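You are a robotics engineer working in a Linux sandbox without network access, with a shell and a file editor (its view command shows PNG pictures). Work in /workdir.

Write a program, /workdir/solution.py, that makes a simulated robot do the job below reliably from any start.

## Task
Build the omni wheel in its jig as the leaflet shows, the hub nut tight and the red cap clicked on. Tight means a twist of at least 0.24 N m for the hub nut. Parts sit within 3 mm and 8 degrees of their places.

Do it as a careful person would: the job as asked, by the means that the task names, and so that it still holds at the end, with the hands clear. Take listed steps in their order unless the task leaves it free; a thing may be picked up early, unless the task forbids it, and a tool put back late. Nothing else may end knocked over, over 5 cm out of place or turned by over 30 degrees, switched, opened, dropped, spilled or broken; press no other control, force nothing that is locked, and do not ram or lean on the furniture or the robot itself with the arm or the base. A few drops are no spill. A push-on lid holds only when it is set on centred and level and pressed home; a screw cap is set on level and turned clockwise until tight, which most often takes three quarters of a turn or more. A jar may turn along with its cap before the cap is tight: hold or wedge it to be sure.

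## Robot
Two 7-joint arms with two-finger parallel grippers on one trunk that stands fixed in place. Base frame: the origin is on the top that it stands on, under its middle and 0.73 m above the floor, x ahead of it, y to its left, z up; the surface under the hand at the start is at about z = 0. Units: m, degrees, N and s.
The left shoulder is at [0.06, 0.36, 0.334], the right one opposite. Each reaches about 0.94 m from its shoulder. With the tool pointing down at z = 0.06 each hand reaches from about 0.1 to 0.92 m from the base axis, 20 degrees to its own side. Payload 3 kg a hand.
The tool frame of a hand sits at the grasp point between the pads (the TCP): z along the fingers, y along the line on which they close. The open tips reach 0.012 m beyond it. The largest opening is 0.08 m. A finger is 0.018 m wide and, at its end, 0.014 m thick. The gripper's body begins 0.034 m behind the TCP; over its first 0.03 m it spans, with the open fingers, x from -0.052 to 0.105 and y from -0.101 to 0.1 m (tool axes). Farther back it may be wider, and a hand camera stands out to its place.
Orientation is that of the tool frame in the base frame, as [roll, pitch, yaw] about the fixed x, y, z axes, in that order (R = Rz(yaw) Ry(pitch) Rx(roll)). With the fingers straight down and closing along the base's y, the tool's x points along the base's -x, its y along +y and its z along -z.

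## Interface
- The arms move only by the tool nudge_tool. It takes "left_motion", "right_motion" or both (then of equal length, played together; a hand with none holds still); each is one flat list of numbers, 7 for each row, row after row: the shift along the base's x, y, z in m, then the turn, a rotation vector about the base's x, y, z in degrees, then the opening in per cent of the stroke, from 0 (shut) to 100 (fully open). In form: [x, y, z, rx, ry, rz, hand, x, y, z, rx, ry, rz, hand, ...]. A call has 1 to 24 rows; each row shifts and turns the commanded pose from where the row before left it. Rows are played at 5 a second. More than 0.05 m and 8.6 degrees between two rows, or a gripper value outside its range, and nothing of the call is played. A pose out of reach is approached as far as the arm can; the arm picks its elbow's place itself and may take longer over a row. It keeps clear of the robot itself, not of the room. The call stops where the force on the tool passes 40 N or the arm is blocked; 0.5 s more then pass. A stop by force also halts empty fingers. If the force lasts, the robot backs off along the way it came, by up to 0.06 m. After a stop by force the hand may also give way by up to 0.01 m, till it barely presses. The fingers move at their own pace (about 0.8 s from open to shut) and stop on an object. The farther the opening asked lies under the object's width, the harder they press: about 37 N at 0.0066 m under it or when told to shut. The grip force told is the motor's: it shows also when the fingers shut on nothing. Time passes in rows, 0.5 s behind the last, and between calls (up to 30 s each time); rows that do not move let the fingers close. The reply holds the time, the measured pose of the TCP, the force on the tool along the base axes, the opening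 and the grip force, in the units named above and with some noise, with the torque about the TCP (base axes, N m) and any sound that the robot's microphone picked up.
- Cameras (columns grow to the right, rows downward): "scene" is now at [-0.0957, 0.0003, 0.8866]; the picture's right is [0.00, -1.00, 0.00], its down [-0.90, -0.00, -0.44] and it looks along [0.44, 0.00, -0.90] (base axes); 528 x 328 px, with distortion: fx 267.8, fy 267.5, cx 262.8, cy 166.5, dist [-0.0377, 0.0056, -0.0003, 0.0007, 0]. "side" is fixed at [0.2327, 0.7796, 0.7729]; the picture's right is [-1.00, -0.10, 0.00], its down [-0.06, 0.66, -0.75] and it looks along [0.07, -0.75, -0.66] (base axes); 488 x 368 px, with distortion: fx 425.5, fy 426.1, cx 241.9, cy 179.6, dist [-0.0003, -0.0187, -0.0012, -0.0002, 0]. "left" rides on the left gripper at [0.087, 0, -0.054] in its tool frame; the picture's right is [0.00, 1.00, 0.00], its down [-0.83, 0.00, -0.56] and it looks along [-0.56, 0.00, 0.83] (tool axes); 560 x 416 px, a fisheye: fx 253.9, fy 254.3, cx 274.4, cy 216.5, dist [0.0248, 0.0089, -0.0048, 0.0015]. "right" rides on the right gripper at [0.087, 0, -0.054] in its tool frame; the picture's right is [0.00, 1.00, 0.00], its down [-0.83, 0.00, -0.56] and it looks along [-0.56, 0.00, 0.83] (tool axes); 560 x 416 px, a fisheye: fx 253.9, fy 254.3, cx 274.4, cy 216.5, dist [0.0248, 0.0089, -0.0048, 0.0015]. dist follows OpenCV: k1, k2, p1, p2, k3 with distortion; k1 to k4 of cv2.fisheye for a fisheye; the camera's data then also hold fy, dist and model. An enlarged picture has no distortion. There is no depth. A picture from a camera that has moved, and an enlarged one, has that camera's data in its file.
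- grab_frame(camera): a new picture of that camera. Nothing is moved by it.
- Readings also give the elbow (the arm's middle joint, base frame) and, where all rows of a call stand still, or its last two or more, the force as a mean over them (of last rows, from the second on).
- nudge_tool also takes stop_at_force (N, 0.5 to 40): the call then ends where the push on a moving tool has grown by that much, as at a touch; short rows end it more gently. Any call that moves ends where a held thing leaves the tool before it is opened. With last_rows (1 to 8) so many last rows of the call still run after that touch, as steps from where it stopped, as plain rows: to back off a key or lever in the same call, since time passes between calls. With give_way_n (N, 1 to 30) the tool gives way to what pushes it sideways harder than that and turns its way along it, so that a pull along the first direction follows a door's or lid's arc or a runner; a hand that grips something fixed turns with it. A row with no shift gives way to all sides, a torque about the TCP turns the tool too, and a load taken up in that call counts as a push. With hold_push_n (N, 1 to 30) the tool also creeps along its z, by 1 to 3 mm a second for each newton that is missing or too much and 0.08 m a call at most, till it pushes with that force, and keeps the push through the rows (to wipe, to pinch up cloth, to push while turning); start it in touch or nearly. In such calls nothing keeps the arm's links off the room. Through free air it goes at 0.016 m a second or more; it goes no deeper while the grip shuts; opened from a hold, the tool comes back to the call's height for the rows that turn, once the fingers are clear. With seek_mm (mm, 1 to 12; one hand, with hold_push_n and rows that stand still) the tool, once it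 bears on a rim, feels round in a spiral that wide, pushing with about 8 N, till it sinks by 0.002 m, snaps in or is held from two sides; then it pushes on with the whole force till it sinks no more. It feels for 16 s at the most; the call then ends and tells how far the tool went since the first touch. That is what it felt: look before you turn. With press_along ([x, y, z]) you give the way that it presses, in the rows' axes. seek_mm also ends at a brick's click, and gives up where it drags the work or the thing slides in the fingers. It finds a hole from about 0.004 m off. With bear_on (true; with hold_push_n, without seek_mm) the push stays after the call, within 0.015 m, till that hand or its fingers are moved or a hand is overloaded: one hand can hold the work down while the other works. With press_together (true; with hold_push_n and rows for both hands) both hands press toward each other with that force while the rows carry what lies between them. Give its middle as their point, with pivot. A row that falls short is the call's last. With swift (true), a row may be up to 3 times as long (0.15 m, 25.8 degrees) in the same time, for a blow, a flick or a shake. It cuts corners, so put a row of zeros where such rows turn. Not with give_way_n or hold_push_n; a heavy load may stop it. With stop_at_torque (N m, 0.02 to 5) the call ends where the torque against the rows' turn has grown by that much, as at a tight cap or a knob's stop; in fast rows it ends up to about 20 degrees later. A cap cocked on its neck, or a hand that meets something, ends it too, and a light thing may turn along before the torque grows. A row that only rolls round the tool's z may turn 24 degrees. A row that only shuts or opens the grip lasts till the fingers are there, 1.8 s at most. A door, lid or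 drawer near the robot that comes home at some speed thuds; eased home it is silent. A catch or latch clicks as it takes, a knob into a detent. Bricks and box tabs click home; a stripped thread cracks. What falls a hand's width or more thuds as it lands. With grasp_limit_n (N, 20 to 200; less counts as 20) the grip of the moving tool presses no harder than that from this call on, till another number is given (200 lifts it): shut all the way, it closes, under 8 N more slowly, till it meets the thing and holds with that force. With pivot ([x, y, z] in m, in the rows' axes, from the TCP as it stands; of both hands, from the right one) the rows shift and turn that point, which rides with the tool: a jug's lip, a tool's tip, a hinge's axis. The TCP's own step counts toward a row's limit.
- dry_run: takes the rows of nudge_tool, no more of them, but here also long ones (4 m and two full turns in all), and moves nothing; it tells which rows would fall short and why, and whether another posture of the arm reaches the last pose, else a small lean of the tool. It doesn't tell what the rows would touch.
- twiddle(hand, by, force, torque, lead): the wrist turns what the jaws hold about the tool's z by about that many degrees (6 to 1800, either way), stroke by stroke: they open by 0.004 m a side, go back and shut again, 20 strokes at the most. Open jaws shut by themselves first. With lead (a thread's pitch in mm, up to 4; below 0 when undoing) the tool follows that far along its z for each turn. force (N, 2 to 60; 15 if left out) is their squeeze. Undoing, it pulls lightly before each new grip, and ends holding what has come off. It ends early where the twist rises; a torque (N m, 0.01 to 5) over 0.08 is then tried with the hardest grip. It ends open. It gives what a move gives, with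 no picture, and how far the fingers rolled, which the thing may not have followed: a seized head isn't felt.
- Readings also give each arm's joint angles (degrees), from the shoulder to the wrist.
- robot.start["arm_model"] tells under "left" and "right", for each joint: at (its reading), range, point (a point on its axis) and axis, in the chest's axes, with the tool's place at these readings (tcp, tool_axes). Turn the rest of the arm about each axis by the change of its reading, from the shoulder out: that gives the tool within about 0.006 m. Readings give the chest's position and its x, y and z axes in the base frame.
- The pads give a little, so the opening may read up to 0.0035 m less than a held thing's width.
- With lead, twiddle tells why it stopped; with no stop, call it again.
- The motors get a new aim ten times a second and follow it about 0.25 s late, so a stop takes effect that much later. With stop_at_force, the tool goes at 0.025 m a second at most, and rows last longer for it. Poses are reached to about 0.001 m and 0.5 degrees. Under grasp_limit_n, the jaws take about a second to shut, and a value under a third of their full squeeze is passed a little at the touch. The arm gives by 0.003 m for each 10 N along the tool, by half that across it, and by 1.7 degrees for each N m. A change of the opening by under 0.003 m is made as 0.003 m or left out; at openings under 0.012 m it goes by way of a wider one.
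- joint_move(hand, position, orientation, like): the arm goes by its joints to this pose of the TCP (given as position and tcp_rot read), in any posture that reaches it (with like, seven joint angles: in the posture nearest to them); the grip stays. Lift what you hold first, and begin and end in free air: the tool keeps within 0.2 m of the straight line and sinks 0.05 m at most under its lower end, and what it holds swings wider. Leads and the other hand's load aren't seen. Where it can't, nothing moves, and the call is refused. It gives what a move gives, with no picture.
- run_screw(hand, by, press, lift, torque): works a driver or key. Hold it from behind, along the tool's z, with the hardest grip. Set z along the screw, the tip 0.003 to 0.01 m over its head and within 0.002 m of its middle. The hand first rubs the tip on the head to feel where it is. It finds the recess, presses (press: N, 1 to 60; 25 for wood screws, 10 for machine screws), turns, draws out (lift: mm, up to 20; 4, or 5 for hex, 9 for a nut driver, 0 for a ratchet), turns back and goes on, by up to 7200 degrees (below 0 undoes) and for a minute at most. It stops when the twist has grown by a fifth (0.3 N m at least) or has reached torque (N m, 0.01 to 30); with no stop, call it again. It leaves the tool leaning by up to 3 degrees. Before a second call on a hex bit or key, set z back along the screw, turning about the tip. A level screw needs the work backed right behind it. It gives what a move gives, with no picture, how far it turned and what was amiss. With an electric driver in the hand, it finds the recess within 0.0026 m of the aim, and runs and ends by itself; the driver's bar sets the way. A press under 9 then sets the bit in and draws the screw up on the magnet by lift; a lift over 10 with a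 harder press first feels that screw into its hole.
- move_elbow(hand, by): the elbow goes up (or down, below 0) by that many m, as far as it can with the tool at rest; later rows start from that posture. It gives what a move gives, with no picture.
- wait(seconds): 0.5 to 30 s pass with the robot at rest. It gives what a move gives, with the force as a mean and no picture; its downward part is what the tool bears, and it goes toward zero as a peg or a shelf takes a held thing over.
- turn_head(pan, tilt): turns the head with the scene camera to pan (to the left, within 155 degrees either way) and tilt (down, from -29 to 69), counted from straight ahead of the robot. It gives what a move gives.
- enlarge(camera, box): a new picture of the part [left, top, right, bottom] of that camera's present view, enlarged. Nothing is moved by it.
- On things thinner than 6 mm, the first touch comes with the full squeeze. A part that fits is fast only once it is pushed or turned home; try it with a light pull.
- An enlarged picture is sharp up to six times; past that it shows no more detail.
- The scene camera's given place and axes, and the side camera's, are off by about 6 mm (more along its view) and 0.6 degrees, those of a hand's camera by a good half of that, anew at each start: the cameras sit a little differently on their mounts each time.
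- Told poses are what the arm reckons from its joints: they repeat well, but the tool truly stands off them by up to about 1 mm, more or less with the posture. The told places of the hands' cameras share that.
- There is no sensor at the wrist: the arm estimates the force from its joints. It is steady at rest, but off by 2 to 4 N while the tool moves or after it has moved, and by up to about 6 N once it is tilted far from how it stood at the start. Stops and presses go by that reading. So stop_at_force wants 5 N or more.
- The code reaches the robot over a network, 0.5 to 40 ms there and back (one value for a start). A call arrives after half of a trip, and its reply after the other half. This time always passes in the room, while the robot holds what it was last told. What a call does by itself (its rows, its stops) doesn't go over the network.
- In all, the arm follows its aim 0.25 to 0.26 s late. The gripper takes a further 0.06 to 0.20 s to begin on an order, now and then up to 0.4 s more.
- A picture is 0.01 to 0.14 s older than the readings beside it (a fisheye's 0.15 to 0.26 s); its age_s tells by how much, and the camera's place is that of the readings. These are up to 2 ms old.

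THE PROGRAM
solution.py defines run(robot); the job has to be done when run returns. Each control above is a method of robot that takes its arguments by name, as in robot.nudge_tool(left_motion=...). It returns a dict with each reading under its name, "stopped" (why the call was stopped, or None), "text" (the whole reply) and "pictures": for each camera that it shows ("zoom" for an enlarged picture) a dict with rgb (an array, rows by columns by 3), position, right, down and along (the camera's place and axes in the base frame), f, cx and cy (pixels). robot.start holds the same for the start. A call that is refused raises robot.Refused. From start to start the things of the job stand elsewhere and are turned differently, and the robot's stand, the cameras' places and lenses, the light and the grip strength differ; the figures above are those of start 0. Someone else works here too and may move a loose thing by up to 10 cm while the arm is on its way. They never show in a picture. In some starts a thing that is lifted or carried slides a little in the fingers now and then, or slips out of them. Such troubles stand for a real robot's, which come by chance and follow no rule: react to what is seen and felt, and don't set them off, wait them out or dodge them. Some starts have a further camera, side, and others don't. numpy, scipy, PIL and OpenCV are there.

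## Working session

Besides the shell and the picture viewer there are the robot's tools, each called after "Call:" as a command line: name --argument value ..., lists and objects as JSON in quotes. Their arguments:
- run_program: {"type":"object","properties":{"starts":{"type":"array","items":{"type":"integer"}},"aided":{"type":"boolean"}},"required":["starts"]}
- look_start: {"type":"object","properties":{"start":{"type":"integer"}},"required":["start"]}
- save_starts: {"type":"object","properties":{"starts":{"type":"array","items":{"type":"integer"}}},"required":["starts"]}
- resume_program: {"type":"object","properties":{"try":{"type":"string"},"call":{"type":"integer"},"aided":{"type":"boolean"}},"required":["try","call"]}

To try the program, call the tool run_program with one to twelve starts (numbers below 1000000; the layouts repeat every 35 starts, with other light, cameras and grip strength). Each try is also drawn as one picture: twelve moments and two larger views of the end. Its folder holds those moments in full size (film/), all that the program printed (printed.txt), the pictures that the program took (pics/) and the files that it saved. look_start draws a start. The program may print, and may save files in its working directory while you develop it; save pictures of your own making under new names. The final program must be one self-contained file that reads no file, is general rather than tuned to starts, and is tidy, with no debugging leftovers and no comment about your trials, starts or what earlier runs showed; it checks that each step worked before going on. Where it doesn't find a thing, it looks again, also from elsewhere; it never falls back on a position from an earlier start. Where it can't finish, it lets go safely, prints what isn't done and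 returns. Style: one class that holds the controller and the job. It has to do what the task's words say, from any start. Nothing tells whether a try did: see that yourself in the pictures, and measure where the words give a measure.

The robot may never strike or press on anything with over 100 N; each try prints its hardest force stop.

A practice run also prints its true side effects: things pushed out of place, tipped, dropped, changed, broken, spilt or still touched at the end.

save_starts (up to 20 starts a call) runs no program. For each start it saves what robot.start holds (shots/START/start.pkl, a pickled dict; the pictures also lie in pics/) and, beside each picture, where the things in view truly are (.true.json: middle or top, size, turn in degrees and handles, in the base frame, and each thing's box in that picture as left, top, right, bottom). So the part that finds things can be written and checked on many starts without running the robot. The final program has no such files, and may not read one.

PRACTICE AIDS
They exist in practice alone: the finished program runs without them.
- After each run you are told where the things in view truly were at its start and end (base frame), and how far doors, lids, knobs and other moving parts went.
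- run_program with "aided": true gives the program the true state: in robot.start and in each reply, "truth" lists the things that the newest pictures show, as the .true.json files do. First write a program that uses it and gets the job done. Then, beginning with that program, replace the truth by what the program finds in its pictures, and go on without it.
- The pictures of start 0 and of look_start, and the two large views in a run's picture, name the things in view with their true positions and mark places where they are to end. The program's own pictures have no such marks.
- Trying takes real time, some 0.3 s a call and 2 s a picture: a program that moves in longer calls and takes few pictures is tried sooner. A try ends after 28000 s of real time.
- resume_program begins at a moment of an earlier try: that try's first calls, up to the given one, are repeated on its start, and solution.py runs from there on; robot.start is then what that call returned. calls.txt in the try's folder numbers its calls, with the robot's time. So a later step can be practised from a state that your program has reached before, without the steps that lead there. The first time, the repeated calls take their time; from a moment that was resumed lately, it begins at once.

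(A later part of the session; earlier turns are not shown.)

Call:
run_program --starts '[432,433,434,435,436,437,438,439,440,441,442,443]'

```text
start 432: the program ran to its end; ended at 923 s after 631 calls; force stops 0; side effects: none; picture: runs/048_start432/film.png
truly, at the start (base frame, m): wheel hub middle [0.395, 0.244, 0.046], turned -155.0 degrees; roller carrier middle [0.024, 0.497, 0.008], turned 66.0 degrees; wheel roller middle [0.122, 0.107, 0.02], turned -79.0 degrees; wheel roller middle [0.132, 0.056, 0.02], turned -79.0 degrees; wheel roller middle [0.142, 0.005, 0.02], turned -79.0 degrees; wheel roller middle [0.153, -0.046, 0.02], turned -79.0 degrees; carrier cover middle [0.314, 0.395, 0.01], turned -169.0 degrees; roller carrier middle [0.28, 0.569, 0.008], turned 87.0 degrees; wheel roller middle [0.197, 0.122, 0.02], turned -79.0 degrees; wheel roller middle [0.207, 0.071, 0.02], turned -79.0 degrees; wheel roller middle [0.217, 0.02, 0.02], turned -79.0 degrees; wheel roller middle [0.227, -0.031, 0.02], turned -79.0 degrees; carrier cover middle [0.443, 0.587, 0.01], turned -14.0 degrees; hub nut middle [0.292, -0.139, 0.011], turned 43.0 degrees; hub cap middle [0.399, -0.055, 0.007], turned 21.0 degrees; wheel leaflet middle [0.557, 0.268, 0.133], turned -93.0 degrees
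truly, at the end (base frame, m): wheel hub middle [0.28, 0.25, 0.054], turned 179.0 degrees; roller carrier middle [0.28, 0.25, 0.026], turned -90.0 degrees; wheel roller middle [0.31, 0.279, 0.066], turned -135.0 degrees; wheel roller middle [0.251, 0.221, 0.066], turned -135.0 degrees; wheel roller middle [0.31, 0.22, 0.066], turned -45.0 degrees; wheel roller middle [0.251, 0.279, 0.066], turned -45.0 degrees; carrier cover middle [0.28, 0.25, 0.044], turned 180.0 degrees; roller carrier middle [0.28, 0.25, 0.062], turned 45.0 degrees; wheel roller middle [0.28, 0.292, 0.031], turned -90.0 degrees; wheel roller middle [0.239, 0.25, 0.031], turned 0.0 degrees; wheel roller middle [0.28, 0.208, 0.031], turned 90.0 degrees; wheel roller middle [0.322, 0.25, 0.031], turned 180.0 degrees; carrier cover middle [0.28, 0.25, 0.08], turned -45.0 degrees; hub nut middle [0.28, 0.25, 0.1], turned 44.0 degrees; hub cap middle [0.28, 0.25, 0.11], turned 51.0 degrees
The wheel is built; the nut bore a twist of 0.60 N m.

start 433: the program ran to its end; ended at 860 s after 598 calls; force stops 0; side effects: none; picture: runs/048_start433/film.png
truly, at the start (base frame, m): wheel hub middle [0.414, -0.498, 0.046], turned -132.0 degrees; roller carrier middle [0.4, 0.048, 0.008], turned 57.0 degrees; wheel roller middle [0.321, -0.224, 0.02], turned -94.0 degrees; wheel roller middle [0.317, -0.275, 0.02], turned -94.0 degrees; wheel roller middle [0.314, -0.327, 0.02], turned -94.0 degrees; wheel roller middle [0.31, -0.379, 0.02], turned -94.0 degrees; carrier cover middle [0.161, -0.07, 0.01], turned 169.0 degrees; roller carrier middle [0.245, 0.267, 0.008], turned 26.0 degrees; wheel roller middle [0.397, -0.229, 0.02], turned -94.0 degrees; wheel roller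 middle [0.393, -0.281, 0.02], turned -94.0 degrees; wheel roller middle [0.39, -0.333, 0.02], turned -94.0 degrees; wheel roller middle [0.386, -0.384, 0.02], turned -94.0 degrees; carrier cover middle [0.532, 0.197, 0.01], turned 88.0 degrees; hub nut middle [0.454, -0.14, 0.011], turned -171.0 degrees; hub cap middle [0.524, -0.48, 0.007], turned 175.0 degrees; wheel leaflet middle [0.616, -0.152, 0.133], turned -83.0 degrees
truly, at the end (base frame, m): wheel hub middle [0.33, -0.1, 0.054], turned 90.0 degrees; roller carrier middle [0.33, -0.1, 0.026], turned 91.0 degrees; wheel roller middle [0.3, -0.13, 0.066], turned 46.0 degrees; wheel roller middle [0.33, -0.142, 0.031], turned -89.0 degrees; wheel roller middle [0.372, -0.1, 0.031], turned 1.0 degrees; wheel roller middle [0.3, -0.07, 0.066], turned -44.0 degrees; carrier cover middle [0.33, -0.1, 0.044], turned -179.0 degrees; roller carrier middle [0.33, -0.1, 0.062], turned -44.0 degrees; wheel roller middle [0.33, -0.059, 0.031], turned -89.0 degrees; wheel roller middle [0.288, -0.101, 0.031], turned 1.0 degrees; wheel roller middle [0.36, -0.07, 0.066], turned -134.0 degrees; wheel roller middle [0.36, -0.129, 0.066], turned -44.0 degrees; carrier cover middle [0.33, -0.1, 0.08], turned 45.0 degrees; hub nut middle [0.33, -0.1, 0.1], turned 175.0 degrees; hub cap middle [0.33, -0.1, 0.11], turned -125.0 degrees
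Setback: the hub slipped out of the right hand.
Setback: the yellow carrier slipped out of the right hand.
The wheel is built; the nut bore a twist of 0.62 N m.

start 434: the program ran to its end; ended at 756 s after 508 calls; force stops 0; side effects: none; picture: runs/048_start434/film.png
truly, at the start (base frame, m): wheel hub middle [0.548, 0.097, 0.046], turned -133.0 degrees; roller carrier middle [0.26, -0.172, 0.008], turned 164.0 degrees; wheel roller middle [0.623, -0.148, 0.02], turned 0.0 degrees; wheel roller middle [0.675, -0.148, 0.02], turned 0.0 degrees; wheel roller middle [0.727, -0.148, 0.02], turned 0.0 degrees; wheel roller middle [0.779, -0.148, 0.02], turned 0.0 degrees; carrier cover middle [0.436, -0.164, 0.01], turned 109.0 degrees; roller carrier middle [0.067, -0.115, 0.008], turned 173.0 degrees; wheel roller middle [0.622, -0.072, 0.02], turned 0.0 degrees; wheel roller middle [0.674, -0.072, 0.02], turned 0.0 degrees; wheel roller middle [0.726, -0.072, 0.02], turned 0.0 degrees; wheel roller middle [0.778, -0.072, 0.02], turned 0.0 degrees; carrier cover middle [0.256, 0.078, 0.01], turned 93.0 degrees; hub nut middle [0.547, -0.193, 0.011], turned 172.0 degrees; hub cap middle [0.711, 0.024, 0.007], turned 177.0 degrees; wheel leaflet middle [0.541, 0.268, 0.133], turned -3.0 degrees
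truly, at the end (base frame, m): wheel hub middle [0.45, -0.02, 0.054], turned -91.0 degrees; roller carrier middle [0.45, -0.02, 0.026], turned 179.0 degrees; wheel roller middle [0.451, 0.022, 0.031], turned 89.0 degrees; wheel roller middle [0.408, -0.019, 0.031], turned 179.0 degrees; wheel roller middle [0.42, -0.049, 0.066], turned 44.0 degrees; wheel roller middle [0.479, -0.05, 0.066], turned -46.0 degrees; carrier cover middle [0.45, -0.02, 0.044], turned 89.0 degrees; roller carrier middle [0.45, -0.02, 0.062], turned -136.0 degrees; wheel roller middle [0.449, -0.061, 0.031], turned -91.0 degrees; wheel roller middle [0.492, -0.02, 0.031], turned -1.0 degrees; wheel roller middle [0.421, 0.01, 0.066], turned -46.0 degrees; wheel roller middle [0.48, 0.009, 0.066], turned 44.0 degrees; carrier cover middle [0.45, -0.02, 0.08], turned 44.0 degrees; hub nut middle [0.45, -0.02, 0.1], turned 175.0 degrees; hub cap middle [0.45, -0.02, 0.11], turned -171.0 degrees; second left window handle middle [0.141, 0.579, 0.447], turned to 0.0 degrees (shut 0.0, open 90.0)
truly, parts that move: second left window handle turns from 0 (shut) to 90 (open) degrees: 0 at the start, 0 to 0 on the way, 0 at the end
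The wheel is built; the nut bore a twist of 0.46 N m.

start 435: the program ran to its end; ended at 740 s after 492 calls; force stops 0; side effects: none; picture: runs/048_start435/film.png
truly, at the start (base frame, m): wheel hub middle [0.438, -0.267, 0.046], turned -124.0 degrees; roller carrier middle [0.171, 0.048, 0.008], turned 121.0 degrees; wheel roller middle [0.21, -0.156, 0.02], turned -67.0 degrees; wheel roller middle [0.23, -0.204, 0.02], turned -67.0 degrees; wheel roller middle [0.251, -0.252, 0.02], turned -67.0 degrees; wheel roller middle [0.271, -0.3, 0.02], turned -67.0 degrees; carrier cover middle [0.368, 0.183, 0.01], turned 113.0 degrees; roller carrier middle [0.21, 0.257, 0.008], turned 137.0 degrees; wheel roller middle [0.28, -0.126, 0.02], turned -67.0 degrees; wheel roller middle [0.3, -0.174, 0.02], turned -67.0 degrees; wheel roller middle [0.321, -0.222, 0.02], turned -67.0 degrees; wheel roller middle [0.341, -0.27, 0.02], turned -67.0 degrees; carrier cover middle [0.515, 0.314, 0.01], turned 102.0 degrees; hub nut middle [0.486, -0.054, 0.011], turned -115.0 degrees; hub cap middle [0.522, -0.263, 0.007], turned 32.0 degrees; wheel leaflet middle [0.642, -0.007, 0.133], turned -93.0 degrees
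truly, at the end (base frame, m): wheel hub middle [0.33, 0.0, 0.054], turned -91.0 degrees; roller carrier middle [0.33, 0.0, 0.026], turned 89.0 degrees; wheel roller middle [0.329, -0.042, 0.031], turned 89.0 degrees; wheel roller middle [0.3, -0.029, 0.066], turned -136.0 degrees; wheel roller middle [0.359, -0.03, 0.066], turned -46.0 degrees; wheel roller middle [0.36, 0.029, 0.066], turned 44.0 degrees; carrier cover middle [0.33, 0.0, 0.044], turned 89.0 degrees; roller carrier middle [0.33, 0.0, 0.062], turned 134.0 degrees; wheel roller middle [0.331, 0.042, 0.031], turned -91.0 degrees; wheel roller middle [0.288, 0.0, 0.031], turned 179.0 degrees; wheel roller middle [0.371, 0.0, 0.031], turned -1.0 degrees; wheel roller middle [0.301, 0.031, 0.066], turned -46.0 degrees; carrier cover middle [0.33, 0.0, 0.08], turned 44.0 degrees; hub nut middle [0.33, 0.0, 0.1], turned -154.0 degrees; hub cap middle [0.33, 0.0, 0.11], turned 32.0 degrees
The wheel is built; the nut bore a twist of 0.53 N m.

start 436: the program ran to its end; ended at 851 s after 619 calls; force stops 0; side effects: none; picture: runs/048_start436/film.png
truly, at the start (base frame, m): wheel hub middle [0.456, -0.263, 0.046], turned 80.0 degrees; roller carrier middle [0.138, -0.061, 0.008], turned 33.0 degrees; wheel roller middle [0.257, -0.247, 0.02], turned -90.0 degrees; wheel roller middle [0.257, -0.299, 0.02], turned -90.0 degrees; wheel roller middle [0.257, -0.351, 0.02], turned -90.0 degrees; wheel roller middle [0.257, -0.403, 0.02], turned -90.0 degrees; carrier cover middle [0.412, 0.096, 0.01], turned 28.0 degrees; roller carrier middle [0.214, 0.118, 0.008], turned -129.0 degrees; wheel roller middle [0.333, -0.247, 0.02], turned -90.0 degrees; wheel roller middle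 [0.333, -0.299, 0.02], turned -90.0 degrees; wheel roller middle [0.333, -0.351, 0.02], turned -90.0 degrees; wheel roller middle [0.333, -0.403, 0.02], turned -90.0 degrees; carrier cover middle [0.611, 0.16, 0.01], turned -130.0 degrees; hub nut middle [0.181, -0.207, 0.011], turned -44.0 degrees; hub cap middle [0.441, -0.195, 0.007], turned 96.0 degrees; wheel leaflet middle [0.622, -0.17, 0.133], turned -91.0 degrees
truly, at the end (base frame, m): wheel hub middle [0.33, -0.1, 0.054], turned 90.0 degrees; roller carrier middle [0.33, -0.1, 0.026], turned 90.0 degrees; wheel roller middle [0.329, -0.142, 0.031], turned -90.0 degrees; wheel roller middle [0.33, -0.058, 0.031], turned -90.0 degrees; wheel roller middle [0.3, -0.129, 0.066], turned -135.0 degrees; wheel roller middle [0.301, -0.07, 0.066], turned -45.0 degrees; carrier cover middle [0.33, -0.1, 0.044], turned 0.0 degrees; roller carrier middle [0.33, -0.1, 0.062], turned -135.0 degrees; wheel roller middle [0.288, -0.099, 0.031], turned 180.0 degrees; wheel roller middle [0.371, -0.1, 0.031], turned 0.0 degrees; wheel roller middle [0.36, -0.13, 0.066], turned -46.0 degrees; wheel roller middle [0.36, -0.07, 0.066], turned -136.0 degrees; carrier cover middle [0.33, -0.1, 0.08], turned -135.0 degrees; hub nut middle [0.33, -0.1, 0.1], turned -53.0 degrees; hub cap middle [0.33, -0.1, 0.11], turned 112.0 degrees
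Setback: the yellow cover slipped out of the left hand.
The wheel is built; the nut bore a twist of 0.41 N m.

start 437: the program ran to its end; ended at 754 s after 520 calls; force stops 0; side effects: none; picture: runs/048_start437/film.png
truly, at the start (base frame, m): wheel hub middle [0.146, -0.257, 0.046], turned -34.0 degrees; roller carrier middle [0.142, 0.091, 0.008], turned 16.0 degrees; wheel roller middle [0.264, -0.023, 0.02], turned -95.0 degrees; wheel roller middle [0.259, -0.075, 0.02], turned -95.0 degrees; wheel roller middle [0.255, -0.127, 0.02], turned -95.0 degrees; wheel roller middle [0.251, -0.179, 0.02], turned -95.0 degrees; carrier cover middle [0.395, 0.274, 0.01], turned 169.0 degrees; roller carrier middle [0.236, 0.294, 0.008], turned -3.0 degrees; wheel roller middle [0.339, -0.029, 0.02], turned -95.0 degrees; wheel roller middle [0.335, -0.081, 0.02], turned -95.0 degrees; wheel roller middle [0.331, -0.133, 0.02], turned -95.0 degrees; wheel roller middle [0.327, -0.185, 0.02], turned -95.0 degrees; carrier cover middle [0.371, 0.46, 0.01], turned -28.0 degrees; hub nut middle [0.448, -0.093, 0.011], turned 105.0 degrees; hub cap middle [0.172, -0.083, 0.007], turned 73.0 degrees; wheel leaflet middle [0.62, 0.041, 0.133], turned -98.0 degrees
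truly, at the end (base frame, m): roller carrier middle [0.33, 0.1, 0.026], turned 0.0 degrees; wheel roller middle [0.372, 0.1, 0.031], turned 0.0 degrees; wheel roller middle [0.301, 0.13, 0.066], turned -45.0 degrees; wheel roller middle [0.36, 0.071, 0.066], turned -45.0 degrees; wheel roller middle [0.36, 0.13, 0.066], turned -135.0 degrees; carrier cover middle [0.33, 0.1, 0.044], turned 180.0 degrees; roller carrier middle [0.33, 0.1, 0.062], turned -45.0 degrees; wheel roller middle [0.33, 0.141, 0.031], turned -90.0 degrees; wheel roller middle [0.288, 0.099, 0.031], turned 0.0 degrees; wheel roller middle [0.33, 0.058, 0.031], turned -90.0 degrees; wheel roller middle [0.301, 0.07, 0.066], turned -135.0 degrees; carrier cover middle [0.33, 0.1, 0.08], turned -135.0 degrees; hub nut middle [0.33, 0.1, 0.1], turned 85.0 degrees; hub cap middle [0.33, 0.1, 0.11], turned 104.0 degrees
truly, parts that move: second right window handle turns from 0 (shut) to 90 (open) degrees: 0 at the start, 0 to 0 on the way, 0 at the end
The wheel is built; the nut bore a twist of 0.46 N m.

start 438: the program ran to its end; ended at 848 s after 596 calls; force stops 0; side effects: none; picture: runs/048_start438/film.png
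truly, at the start (base frame, m): wheel hub middle [0.429, -0.161, 0.046], turned -55.0 degrees; roller carrier middle [0.181, 0.043, 0.008], turned -100.0 degrees; wheel roller middle [0.261, -0.114, 0.02], turned -92.0 degrees; wheel roller middle [0.26, -0.166, 0.02], turned -92.0 degrees; wheel roller middle [0.258, -0.218, 0.02], turned -92.0 degrees; wheel roller middle [0.256, -0.27, 0.02], turned -92.0 degrees; carrier cover middle [0.315, 0.246, 0.01], turned -42.0 degrees; roller carrier middle [0.24, 0.402, 0.008], turned -152.0 degrees; wheel roller middle [0.337, -0.117, 0.02], turned -92.0 degrees; wheel roller middle [0.335, -0.169, 0.02], turned -92.0 degrees; wheel roller middle [0.334, -0.221, 0.02], turned -92.0 degrees; wheel roller middle [0.332, -0.272, 0.02], turned -92.0 degrees; carrier cover middle [0.491, 0.221, 0.01], turned 12.0 degrees; hub nut middle [0.355, 0.103, 0.011], turned -177.0 degrees; hub cap middle [0.326, -0.386, 0.007], turned 26.0 degrees; wheel leaflet middle [0.611, -0.095, 0.133], turned -97.0 degrees
truly, at the end (base frame, m): wheel hub middle [0.33, 0.0, 0.054], turned -1.0 degrees; roller carrier middle [0.33, 0.0, 0.026], turned -89.0 degrees; wheel roller middle [0.331, -0.042, 0.031], turned -89.0 degrees; wheel roller middle [0.372, 0.001, 0.031], turned 1.0 degrees; wheel roller middle [0.3, 0.03, 0.066], turned -45.0 degrees; wheel roller middle [0.36, -0.03, 0.066], turned -45.0 degrees; carrier cover middle [0.33, 0.0, 0.044], turned -89.0 degrees; roller carrier middle [0.33, 0.0, 0.062], turned -135.0 degrees; wheel roller middle [0.329, 0.042, 0.031], turned -89.0 degrees; wheel roller middle [0.288, -0.001, 0.031], turned 1.0 degrees; wheel roller middle [0.359, 0.029, 0.066], turned -135.0 degrees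; wheel roller middle [0.3, -0.03, 0.066], turned -135.0 degrees; carrier cover middle [0.33, 0.0, 0.08], turned -45.0 degrees; hub nut middle [0.33, 0.0, 0.1], turned 126.0 degrees; hub cap middle [0.33, 0.0, 0.11], turned 41.0 degrees
The wheel is built; the nut bore a twist of 0.37 N m.

start 439: the program ran to its end; ended at 776 s after 528 calls; force stops 0; side effects: none; picture: runs/048_start439/film.png
truly, at the start (base frame, m): wheel hub middle [0.198, -0.039, 0.046], turned -26.0 degrees; roller carrier middle [0.165, 0.143, 0.008], turned -104.0 degrees; wheel roller middle [0.224, -0.164, 0.02], turned -97.0 degrees; wheel roller middle [0.218, -0.215, 0.02], turned -97.0 degrees; wheel roller middle [0.212, -0.267, 0.02], turned -97.0 degrees; wheel roller middle [0.206, -0.319, 0.02], turned -97.0 degrees; carrier cover middle [0.377, 0.16, 0.01], turned 116.0 degrees; roller carrier middle [0.286, 0.322, 0.008], turned -57.0 degrees; wheel roller middle [0.3, -0.173, 0.02], turned -97.0 degrees; wheel roller middle [0.294, -0.224, 0.02], turned -97.0 degrees; wheel roller middle [0.288, -0.276, 0.02], turned -97.0 degrees; wheel roller middle [0.281, -0.328, 0.02], turned -97.0 degrees; carrier cover middle [0.531, 0.236, 0.01], turned -93.0 degrees; hub nut middle [0.444, -0.296, 0.011], turned 149.0 degrees; hub cap middle [0.285, -0.411, 0.007], turned -173.0 degrees; wheel leaflet middle [0.623, -0.101, 0.133], turned -96.0 degrees
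truly, at the end (base frame, m): wheel hub middle [0.33, -0.05, 0.054], turned 0.0 degrees; roller carrier middle [0.33, -0.049, 0.026], turned -90.0 degrees; wheel roller middle [0.33, -0.008, 0.031], turned -90.0 degrees; wheel roller middle [0.329, -0.091, 0.031], turned -90.0 degrees; wheel roller middle [0.301, -0.08, 0.066], turned -134.0 degrees; wheel roller middle [0.361, -0.079, 0.066], turned -44.0 degrees; carrier cover middle [0.33, -0.05, 0.044], turned 90.0 degrees; roller carrier middle [0.33, -0.05, 0.062], turned -44.0 degrees; wheel roller middle [0.372, -0.05, 0.031], turned 0.0 degrees; wheel roller middle [0.288, -0.049, 0.031], turned 180.0 degrees; wheel roller middle [0.36, -0.019, 0.066], turned -134.0 degrees; wheel roller middle [0.3, -0.021, 0.066], turned -44.0 degrees; carrier cover middle [0.33, -0.05, 0.08], turned -135.0 degrees; hub nut middle [0.33, -0.05, 0.1], turned 125.0 degrees; hub cap middle [0.33, -0.05, 0.11], turned 113.0 degrees
The wheel is built; the nut bore a twist of 0.46 N m.

start 440: the program ran to its end; ended at 842 s after 587 calls; force stops 0; side effects: none; picture: runs/048_start440/film.png
truly, at the start (base frame, m): wheel hub middle [0.446, -0.103, 0.046], turned 93.0 degrees; roller carrier middle [0.168, 0.144, 0.008], turned -61.0 degrees; wheel roller middle [0.231, -0.053, 0.02], turned -114.0 degrees; wheel roller middle [0.21, -0.101, 0.02], turned -114.0 degrees; wheel roller middle [0.189, -0.148, 0.02], turned -114.0 degrees; wheel roller middle [0.169, -0.196, 0.02], turned -114.0 degrees; carrier cover middle [0.328, 0.257, 0.01], turned 14.0 degrees; roller carrier middle [0.224, 0.414, 0.008], turned 2.0 degrees; wheel roller middle [0.301, -0.083, 0.02], turned -114.0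 degrees; wheel roller middle [0.28, -0.131, 0.02], turned -114.0 degrees; wheel roller middle [0.259, -0.179, 0.02], turned -114.0 degrees; wheel roller middle [0.238, -0.226, 0.02], turned -114.0 degrees; carrier cover middle [0.38, 0.484, 0.01], turned -22.0 degrees; hub nut middle [0.416, -0.18, 0.011], turned -87.0 degrees; hub cap middle [0.569, -0.171, 0.007], turned -145.0 degrees; wheel leaflet middle [0.609, 0.109, 0.133], turned -86.0 degrees
truly, at the end (base frame, m): wheel hub middle [0.33, 0.1, 0.054], turned 90.0 degrees; roller carrier middle [0.33, 0.1, 0.026], turned -90.0 degrees; wheel roller middle [0.33, 0.141, 0.031], turned -90.0 degrees; wheel roller middle [0.33, 0.057, 0.031], turned -90.0 degrees; wheel roller middle [0.3, 0.13, 0.066], turned -45.0 degrees; wheel roller middle [0.36, 0.07, 0.066], turned -45.0 degrees; carrier cover middle [0.33, 0.1, 0.044], turned 0.0 degrees; roller carrier middle [0.33, 0.1, 0.062], turned 45.0 degrees; wheel roller middle [0.373, 0.1, 0.031], turned 180.0 degrees; wheel roller middle [0.289, 0.1, 0.031], turned 180.0 degrees; wheel roller middle [0.36, 0.129, 0.066], turned -135.0 degrees; wheel roller middle [0.3, 0.07, 0.066], turned -135.0 degrees; carrier cover middle [0.33, 0.1, 0.08], turned -45.0 degrees; hub nut middle [0.33, 0.1, 0.1], turned -99.0 degrees; hub cap middle [0.33, 0.1, 0.11], turned -115.0 degrees
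truly, parts that move: second right window handle turns from 0 (shut) to 90 (open) degrees: 0 at the start, 0 to 0 on the way, 0 at the end
The wheel is built; the nut bore a twist of 0.51 N m.

start 441: the program ran to its end; ended at 791 s after 538 calls; force stops 0; side effects: none; picture: runs/048_start441/film.png
truly, at the start (base frame, m): wheel hub middle [0.453, 0.039, 0.046], turned -118.0 degrees; roller carrier middle [0.104, 0.122, 0.008], turned 43.0 degrees; wheel roller middle [0.202, -0.139, 0.02], turned -90.0 degrees; wheel roller middle [0.203, -0.191, 0.02], turned -90.0 degrees; wheel roller middle [0.203, -0.243, 0.02], turned -90.0 degrees; wheel roller middle [0.203, -0.295, 0.02], turned -90.0 degrees; carrier cover middle [0.327, 0.163, 0.01], turned 89.0 degrees; roller carrier middle [0.193, 0.301, 0.008], turned -94.0 degrees; wheel roller middle [0.278, -0.139, 0.02], turned -90.0 degrees; wheel roller middle [0.279, -0.191, 0.02], turned -90.0 degrees; wheel roller middle [0.279, -0.243, 0.02], turned -90.0 degrees; wheel roller middle [0.279, -0.295, 0.02], turned -90.0 degrees; carrier cover middle [0.478, 0.284, 0.01], turned 21.0 degrees; hub nut middle [0.395, -0.142, 0.011], turned 75.0 degrees; hub cap middle [0.458, -0.043, 0.007], turned 117.0 degrees; wheel leaflet middle [0.602, -0.074, 0.133], turned -93.0 degrees
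truly, at the end (base frame, m): wheel hub middle [0.33, 0.0, 0.054], turned -91.0 degrees; roller carrier middle [0.33, 0.0, 0.026], turned -1.0 degrees; wheel roller middle [0.329, -0.041, 0.031], turned -91.0 degrees; wheel roller middle [0.36, 0.029, 0.066], turned -136.0 degrees; wheel roller middle [0.3, -0.03, 0.066], turned -136.0 degrees; wheel roller middle [0.36, -0.03, 0.066], turned -46.0 degrees; carrier cover middle [0.33, 0.0, 0.044], turned 90.0 degrees; roller carrier middle [0.33, 0.0, 0.062], turned -136.0 degrees; wheel roller middle [0.33, 0.042, 0.031], turned -91.0 degrees; wheel roller middle [0.288, 0.001, 0.031], turned 179.0 degrees; wheel roller middle [0.371, 0.0, 0.031], turned -1.0 degrees; wheel roller middle [0.301, 0.03, 0.066], turned -46.0 degrees; carrier cover middle [0.33, 0.0, 0.08], turned -46.0 degrees; hub nut middle [0.33, 0.0, 0.1], turned 50.0 degrees; hub cap middle [0.33, 0.0, 0.11], turned 117.0 degrees
The wheel is built; the nut bore a twist of 0.46 N m.

start 442: the program ran to its end; ended at 976 s after 768 calls; force stops 0; side effects: none; picture: runs/048_start442/film.png
truly, at the start (base frame, m): wheel hub middle [0.518, -0.457, 0.046], turned 128.0 degrees; roller carrier middle [0.11, -0.162, 0.008], turned -73.0 degrees; wheel roller middle [0.3, -0.28, 0.02], turned -80.0 degrees; wheel roller middle [0.308, -0.331, 0.02], turned -80.0 degrees; wheel roller middle [0.317, -0.383, 0.02], turned -80.0 degrees; wheel roller middle [0.325, -0.434, 0.02], turned -80.0 degrees; carrier cover middle [0.302, 0.063, 0.01], turned -86.0 degrees; roller carrier middle [0.126, 0.172, 0.008], turned 114.0 degrees; wheel roller middle [0.374, -0.268, 0.02], turned -80.0 degrees; wheel roller middle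 [0.383, -0.319, 0.02], turned -80.0 degrees; wheel roller middle [0.392, -0.37, 0.02], turned -80.0 degrees; wheel roller middle [0.4, -0.421, 0.02], turned -80.0 degrees; carrier cover middle [0.444, 0.19, 0.01], turned -67.0 degrees; hub nut middle [0.11, -0.485, 0.011], turned -72.0 degrees; hub cap middle [0.228, -0.407, 0.007], turned -141.0 degrees; wheel leaflet middle [0.612, -0.161, 0.133], turned -85.0 degrees
truly, at the end (base frame, m): wheel hub middle [0.33, -0.15, 0.054], turned 179.0 degrees; roller carrier middle [0.33, -0.15, 0.026], turned -90.0 degrees; wheel roller middle [0.329, -0.192, 0.031], turned -90.0 degrees; wheel roller middle [0.301, -0.12, 0.066], turned -46.0 degrees; wheel roller middle [0.301, -0.18, 0.066], turned -136.0 degrees; wheel roller middle [0.36, -0.18, 0.066], turned 134.0 degrees; carrier cover middle [0.33, -0.149, 0.044], turned -91.0 degrees; roller carrier middle [0.33, -0.15, 0.062], turned 44.0 degrees; wheel roller middle [0.371, -0.151, 0.031], turned 0.0 degrees; wheel roller middle [0.288, -0.15, 0.031], turned 180.0 degrees; wheel roller middle [0.36, -0.121, 0.066], turned 45.0 degrees; wheel roller middle [0.33, -0.108, 0.031], turned 90.0 degrees; carrier cover middle [0.33, -0.15, 0.08], turned -136.0 degrees; hub nut middle [0.33, -0.15, 0.1], turned 89.0 degrees; hub cap middle [0.33, -0.15, 0.11], turned 160.0 degrees
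Setback: the cap slipped out of the left hand.
The wheel is built; the nut bore a twist of 0.50 N m.

start 443: the program ran to its end; ended at 772 s after 519 calls; force stops 0; side effects: none; picture: runs/048_start443/film.png
truly, at the start (base frame, m): wheel hub middle [0.165, 0.105, 0.046], turned 94.0 degrees; roller carrier middle [0.277, 0.321, 0.008], turned 5.0 degrees; wheel roller middle [0.228, -0.07, 0.02], turned -114.0 degrees; wheel roller middle [0.206, -0.117, 0.02], turned -114.0 degrees; wheel roller middle [0.185, -0.164, 0.02], turned -114.0 degrees; wheel roller middle [0.164, -0.212, 0.02], turned -114.0 degrees; carrier cover middle [0.419, 0.254, 0.01], turned -95.0 degrees; roller carrier middle [0.279, 0.484, 0.008], turned 84.0 degrees; wheel roller middle [0.297, -0.101, 0.02], turned -114.0 degrees; wheel roller middle [0.276, -0.148, 0.02], turned -114.0 degrees; wheel roller middle [0.254, -0.196, 0.02], turned -114.0 degrees; wheel roller middle [0.233, -0.243, 0.02], turned -114.0 degrees; carrier cover middle [0.488, 0.505, 0.01], turned -16.0 degrees; hub nut middle [0.392, -0.079, 0.011], turned 89.0 degrees; hub cap middle [0.514, -0.188, 0.007], turned 106.0 degrees; wheel leaflet middle [0.61, 0.154, 0.133], turned -91.0 degrees
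truly, at the end (base frame, m): wheel hub middle [0.33, 0.1, 0.054], turned 89.0 degrees; roller carrier middle [0.33, 0.1, 0.026], turned -1.0 degrees; wheel roller middle [0.288, 0.101, 0.031], turned -1.0 degrees; wheel roller middle [0.372, 0.1, 0.031], turned -1.0 degrees; wheel roller middle [0.36, 0.13, 0.066], turned -135.0 degrees; wheel roller middle [0.3, 0.071, 0.066], turned -136.0 degrees; carrier cover middle [0.33, 0.1, 0.044], turned -91.0 degrees; roller carrier middle [0.33, 0.1, 0.062], turned 134.0 degrees; wheel roller middle [0.331, 0.142, 0.031], turned -91.0 degrees; wheel roller middle [0.33, 0.059, 0.031], turned -91.0 degrees; wheel roller middle [0.359, 0.071, 0.066], turned -46.0 degrees; wheel roller middle [0.301, 0.13, 0.066], turned -45.0 degrees; carrier cover middle [0.33, 0.1, 0.08], turned -46.0 degrees; hub nut middle [0.33, 0.1, 0.1], turned 79.0 degrees; hub cap middle [0.33, 0.1, 0.11], turned 121.0 degrees
truly, parts that move: second right window handle turns from 0 (shut) to 90 (open) degrees: 0 at the start, 0 to 0 on the way, 0 at the end
The wheel is built; the nut bore a twist of 0.54 N m.
```

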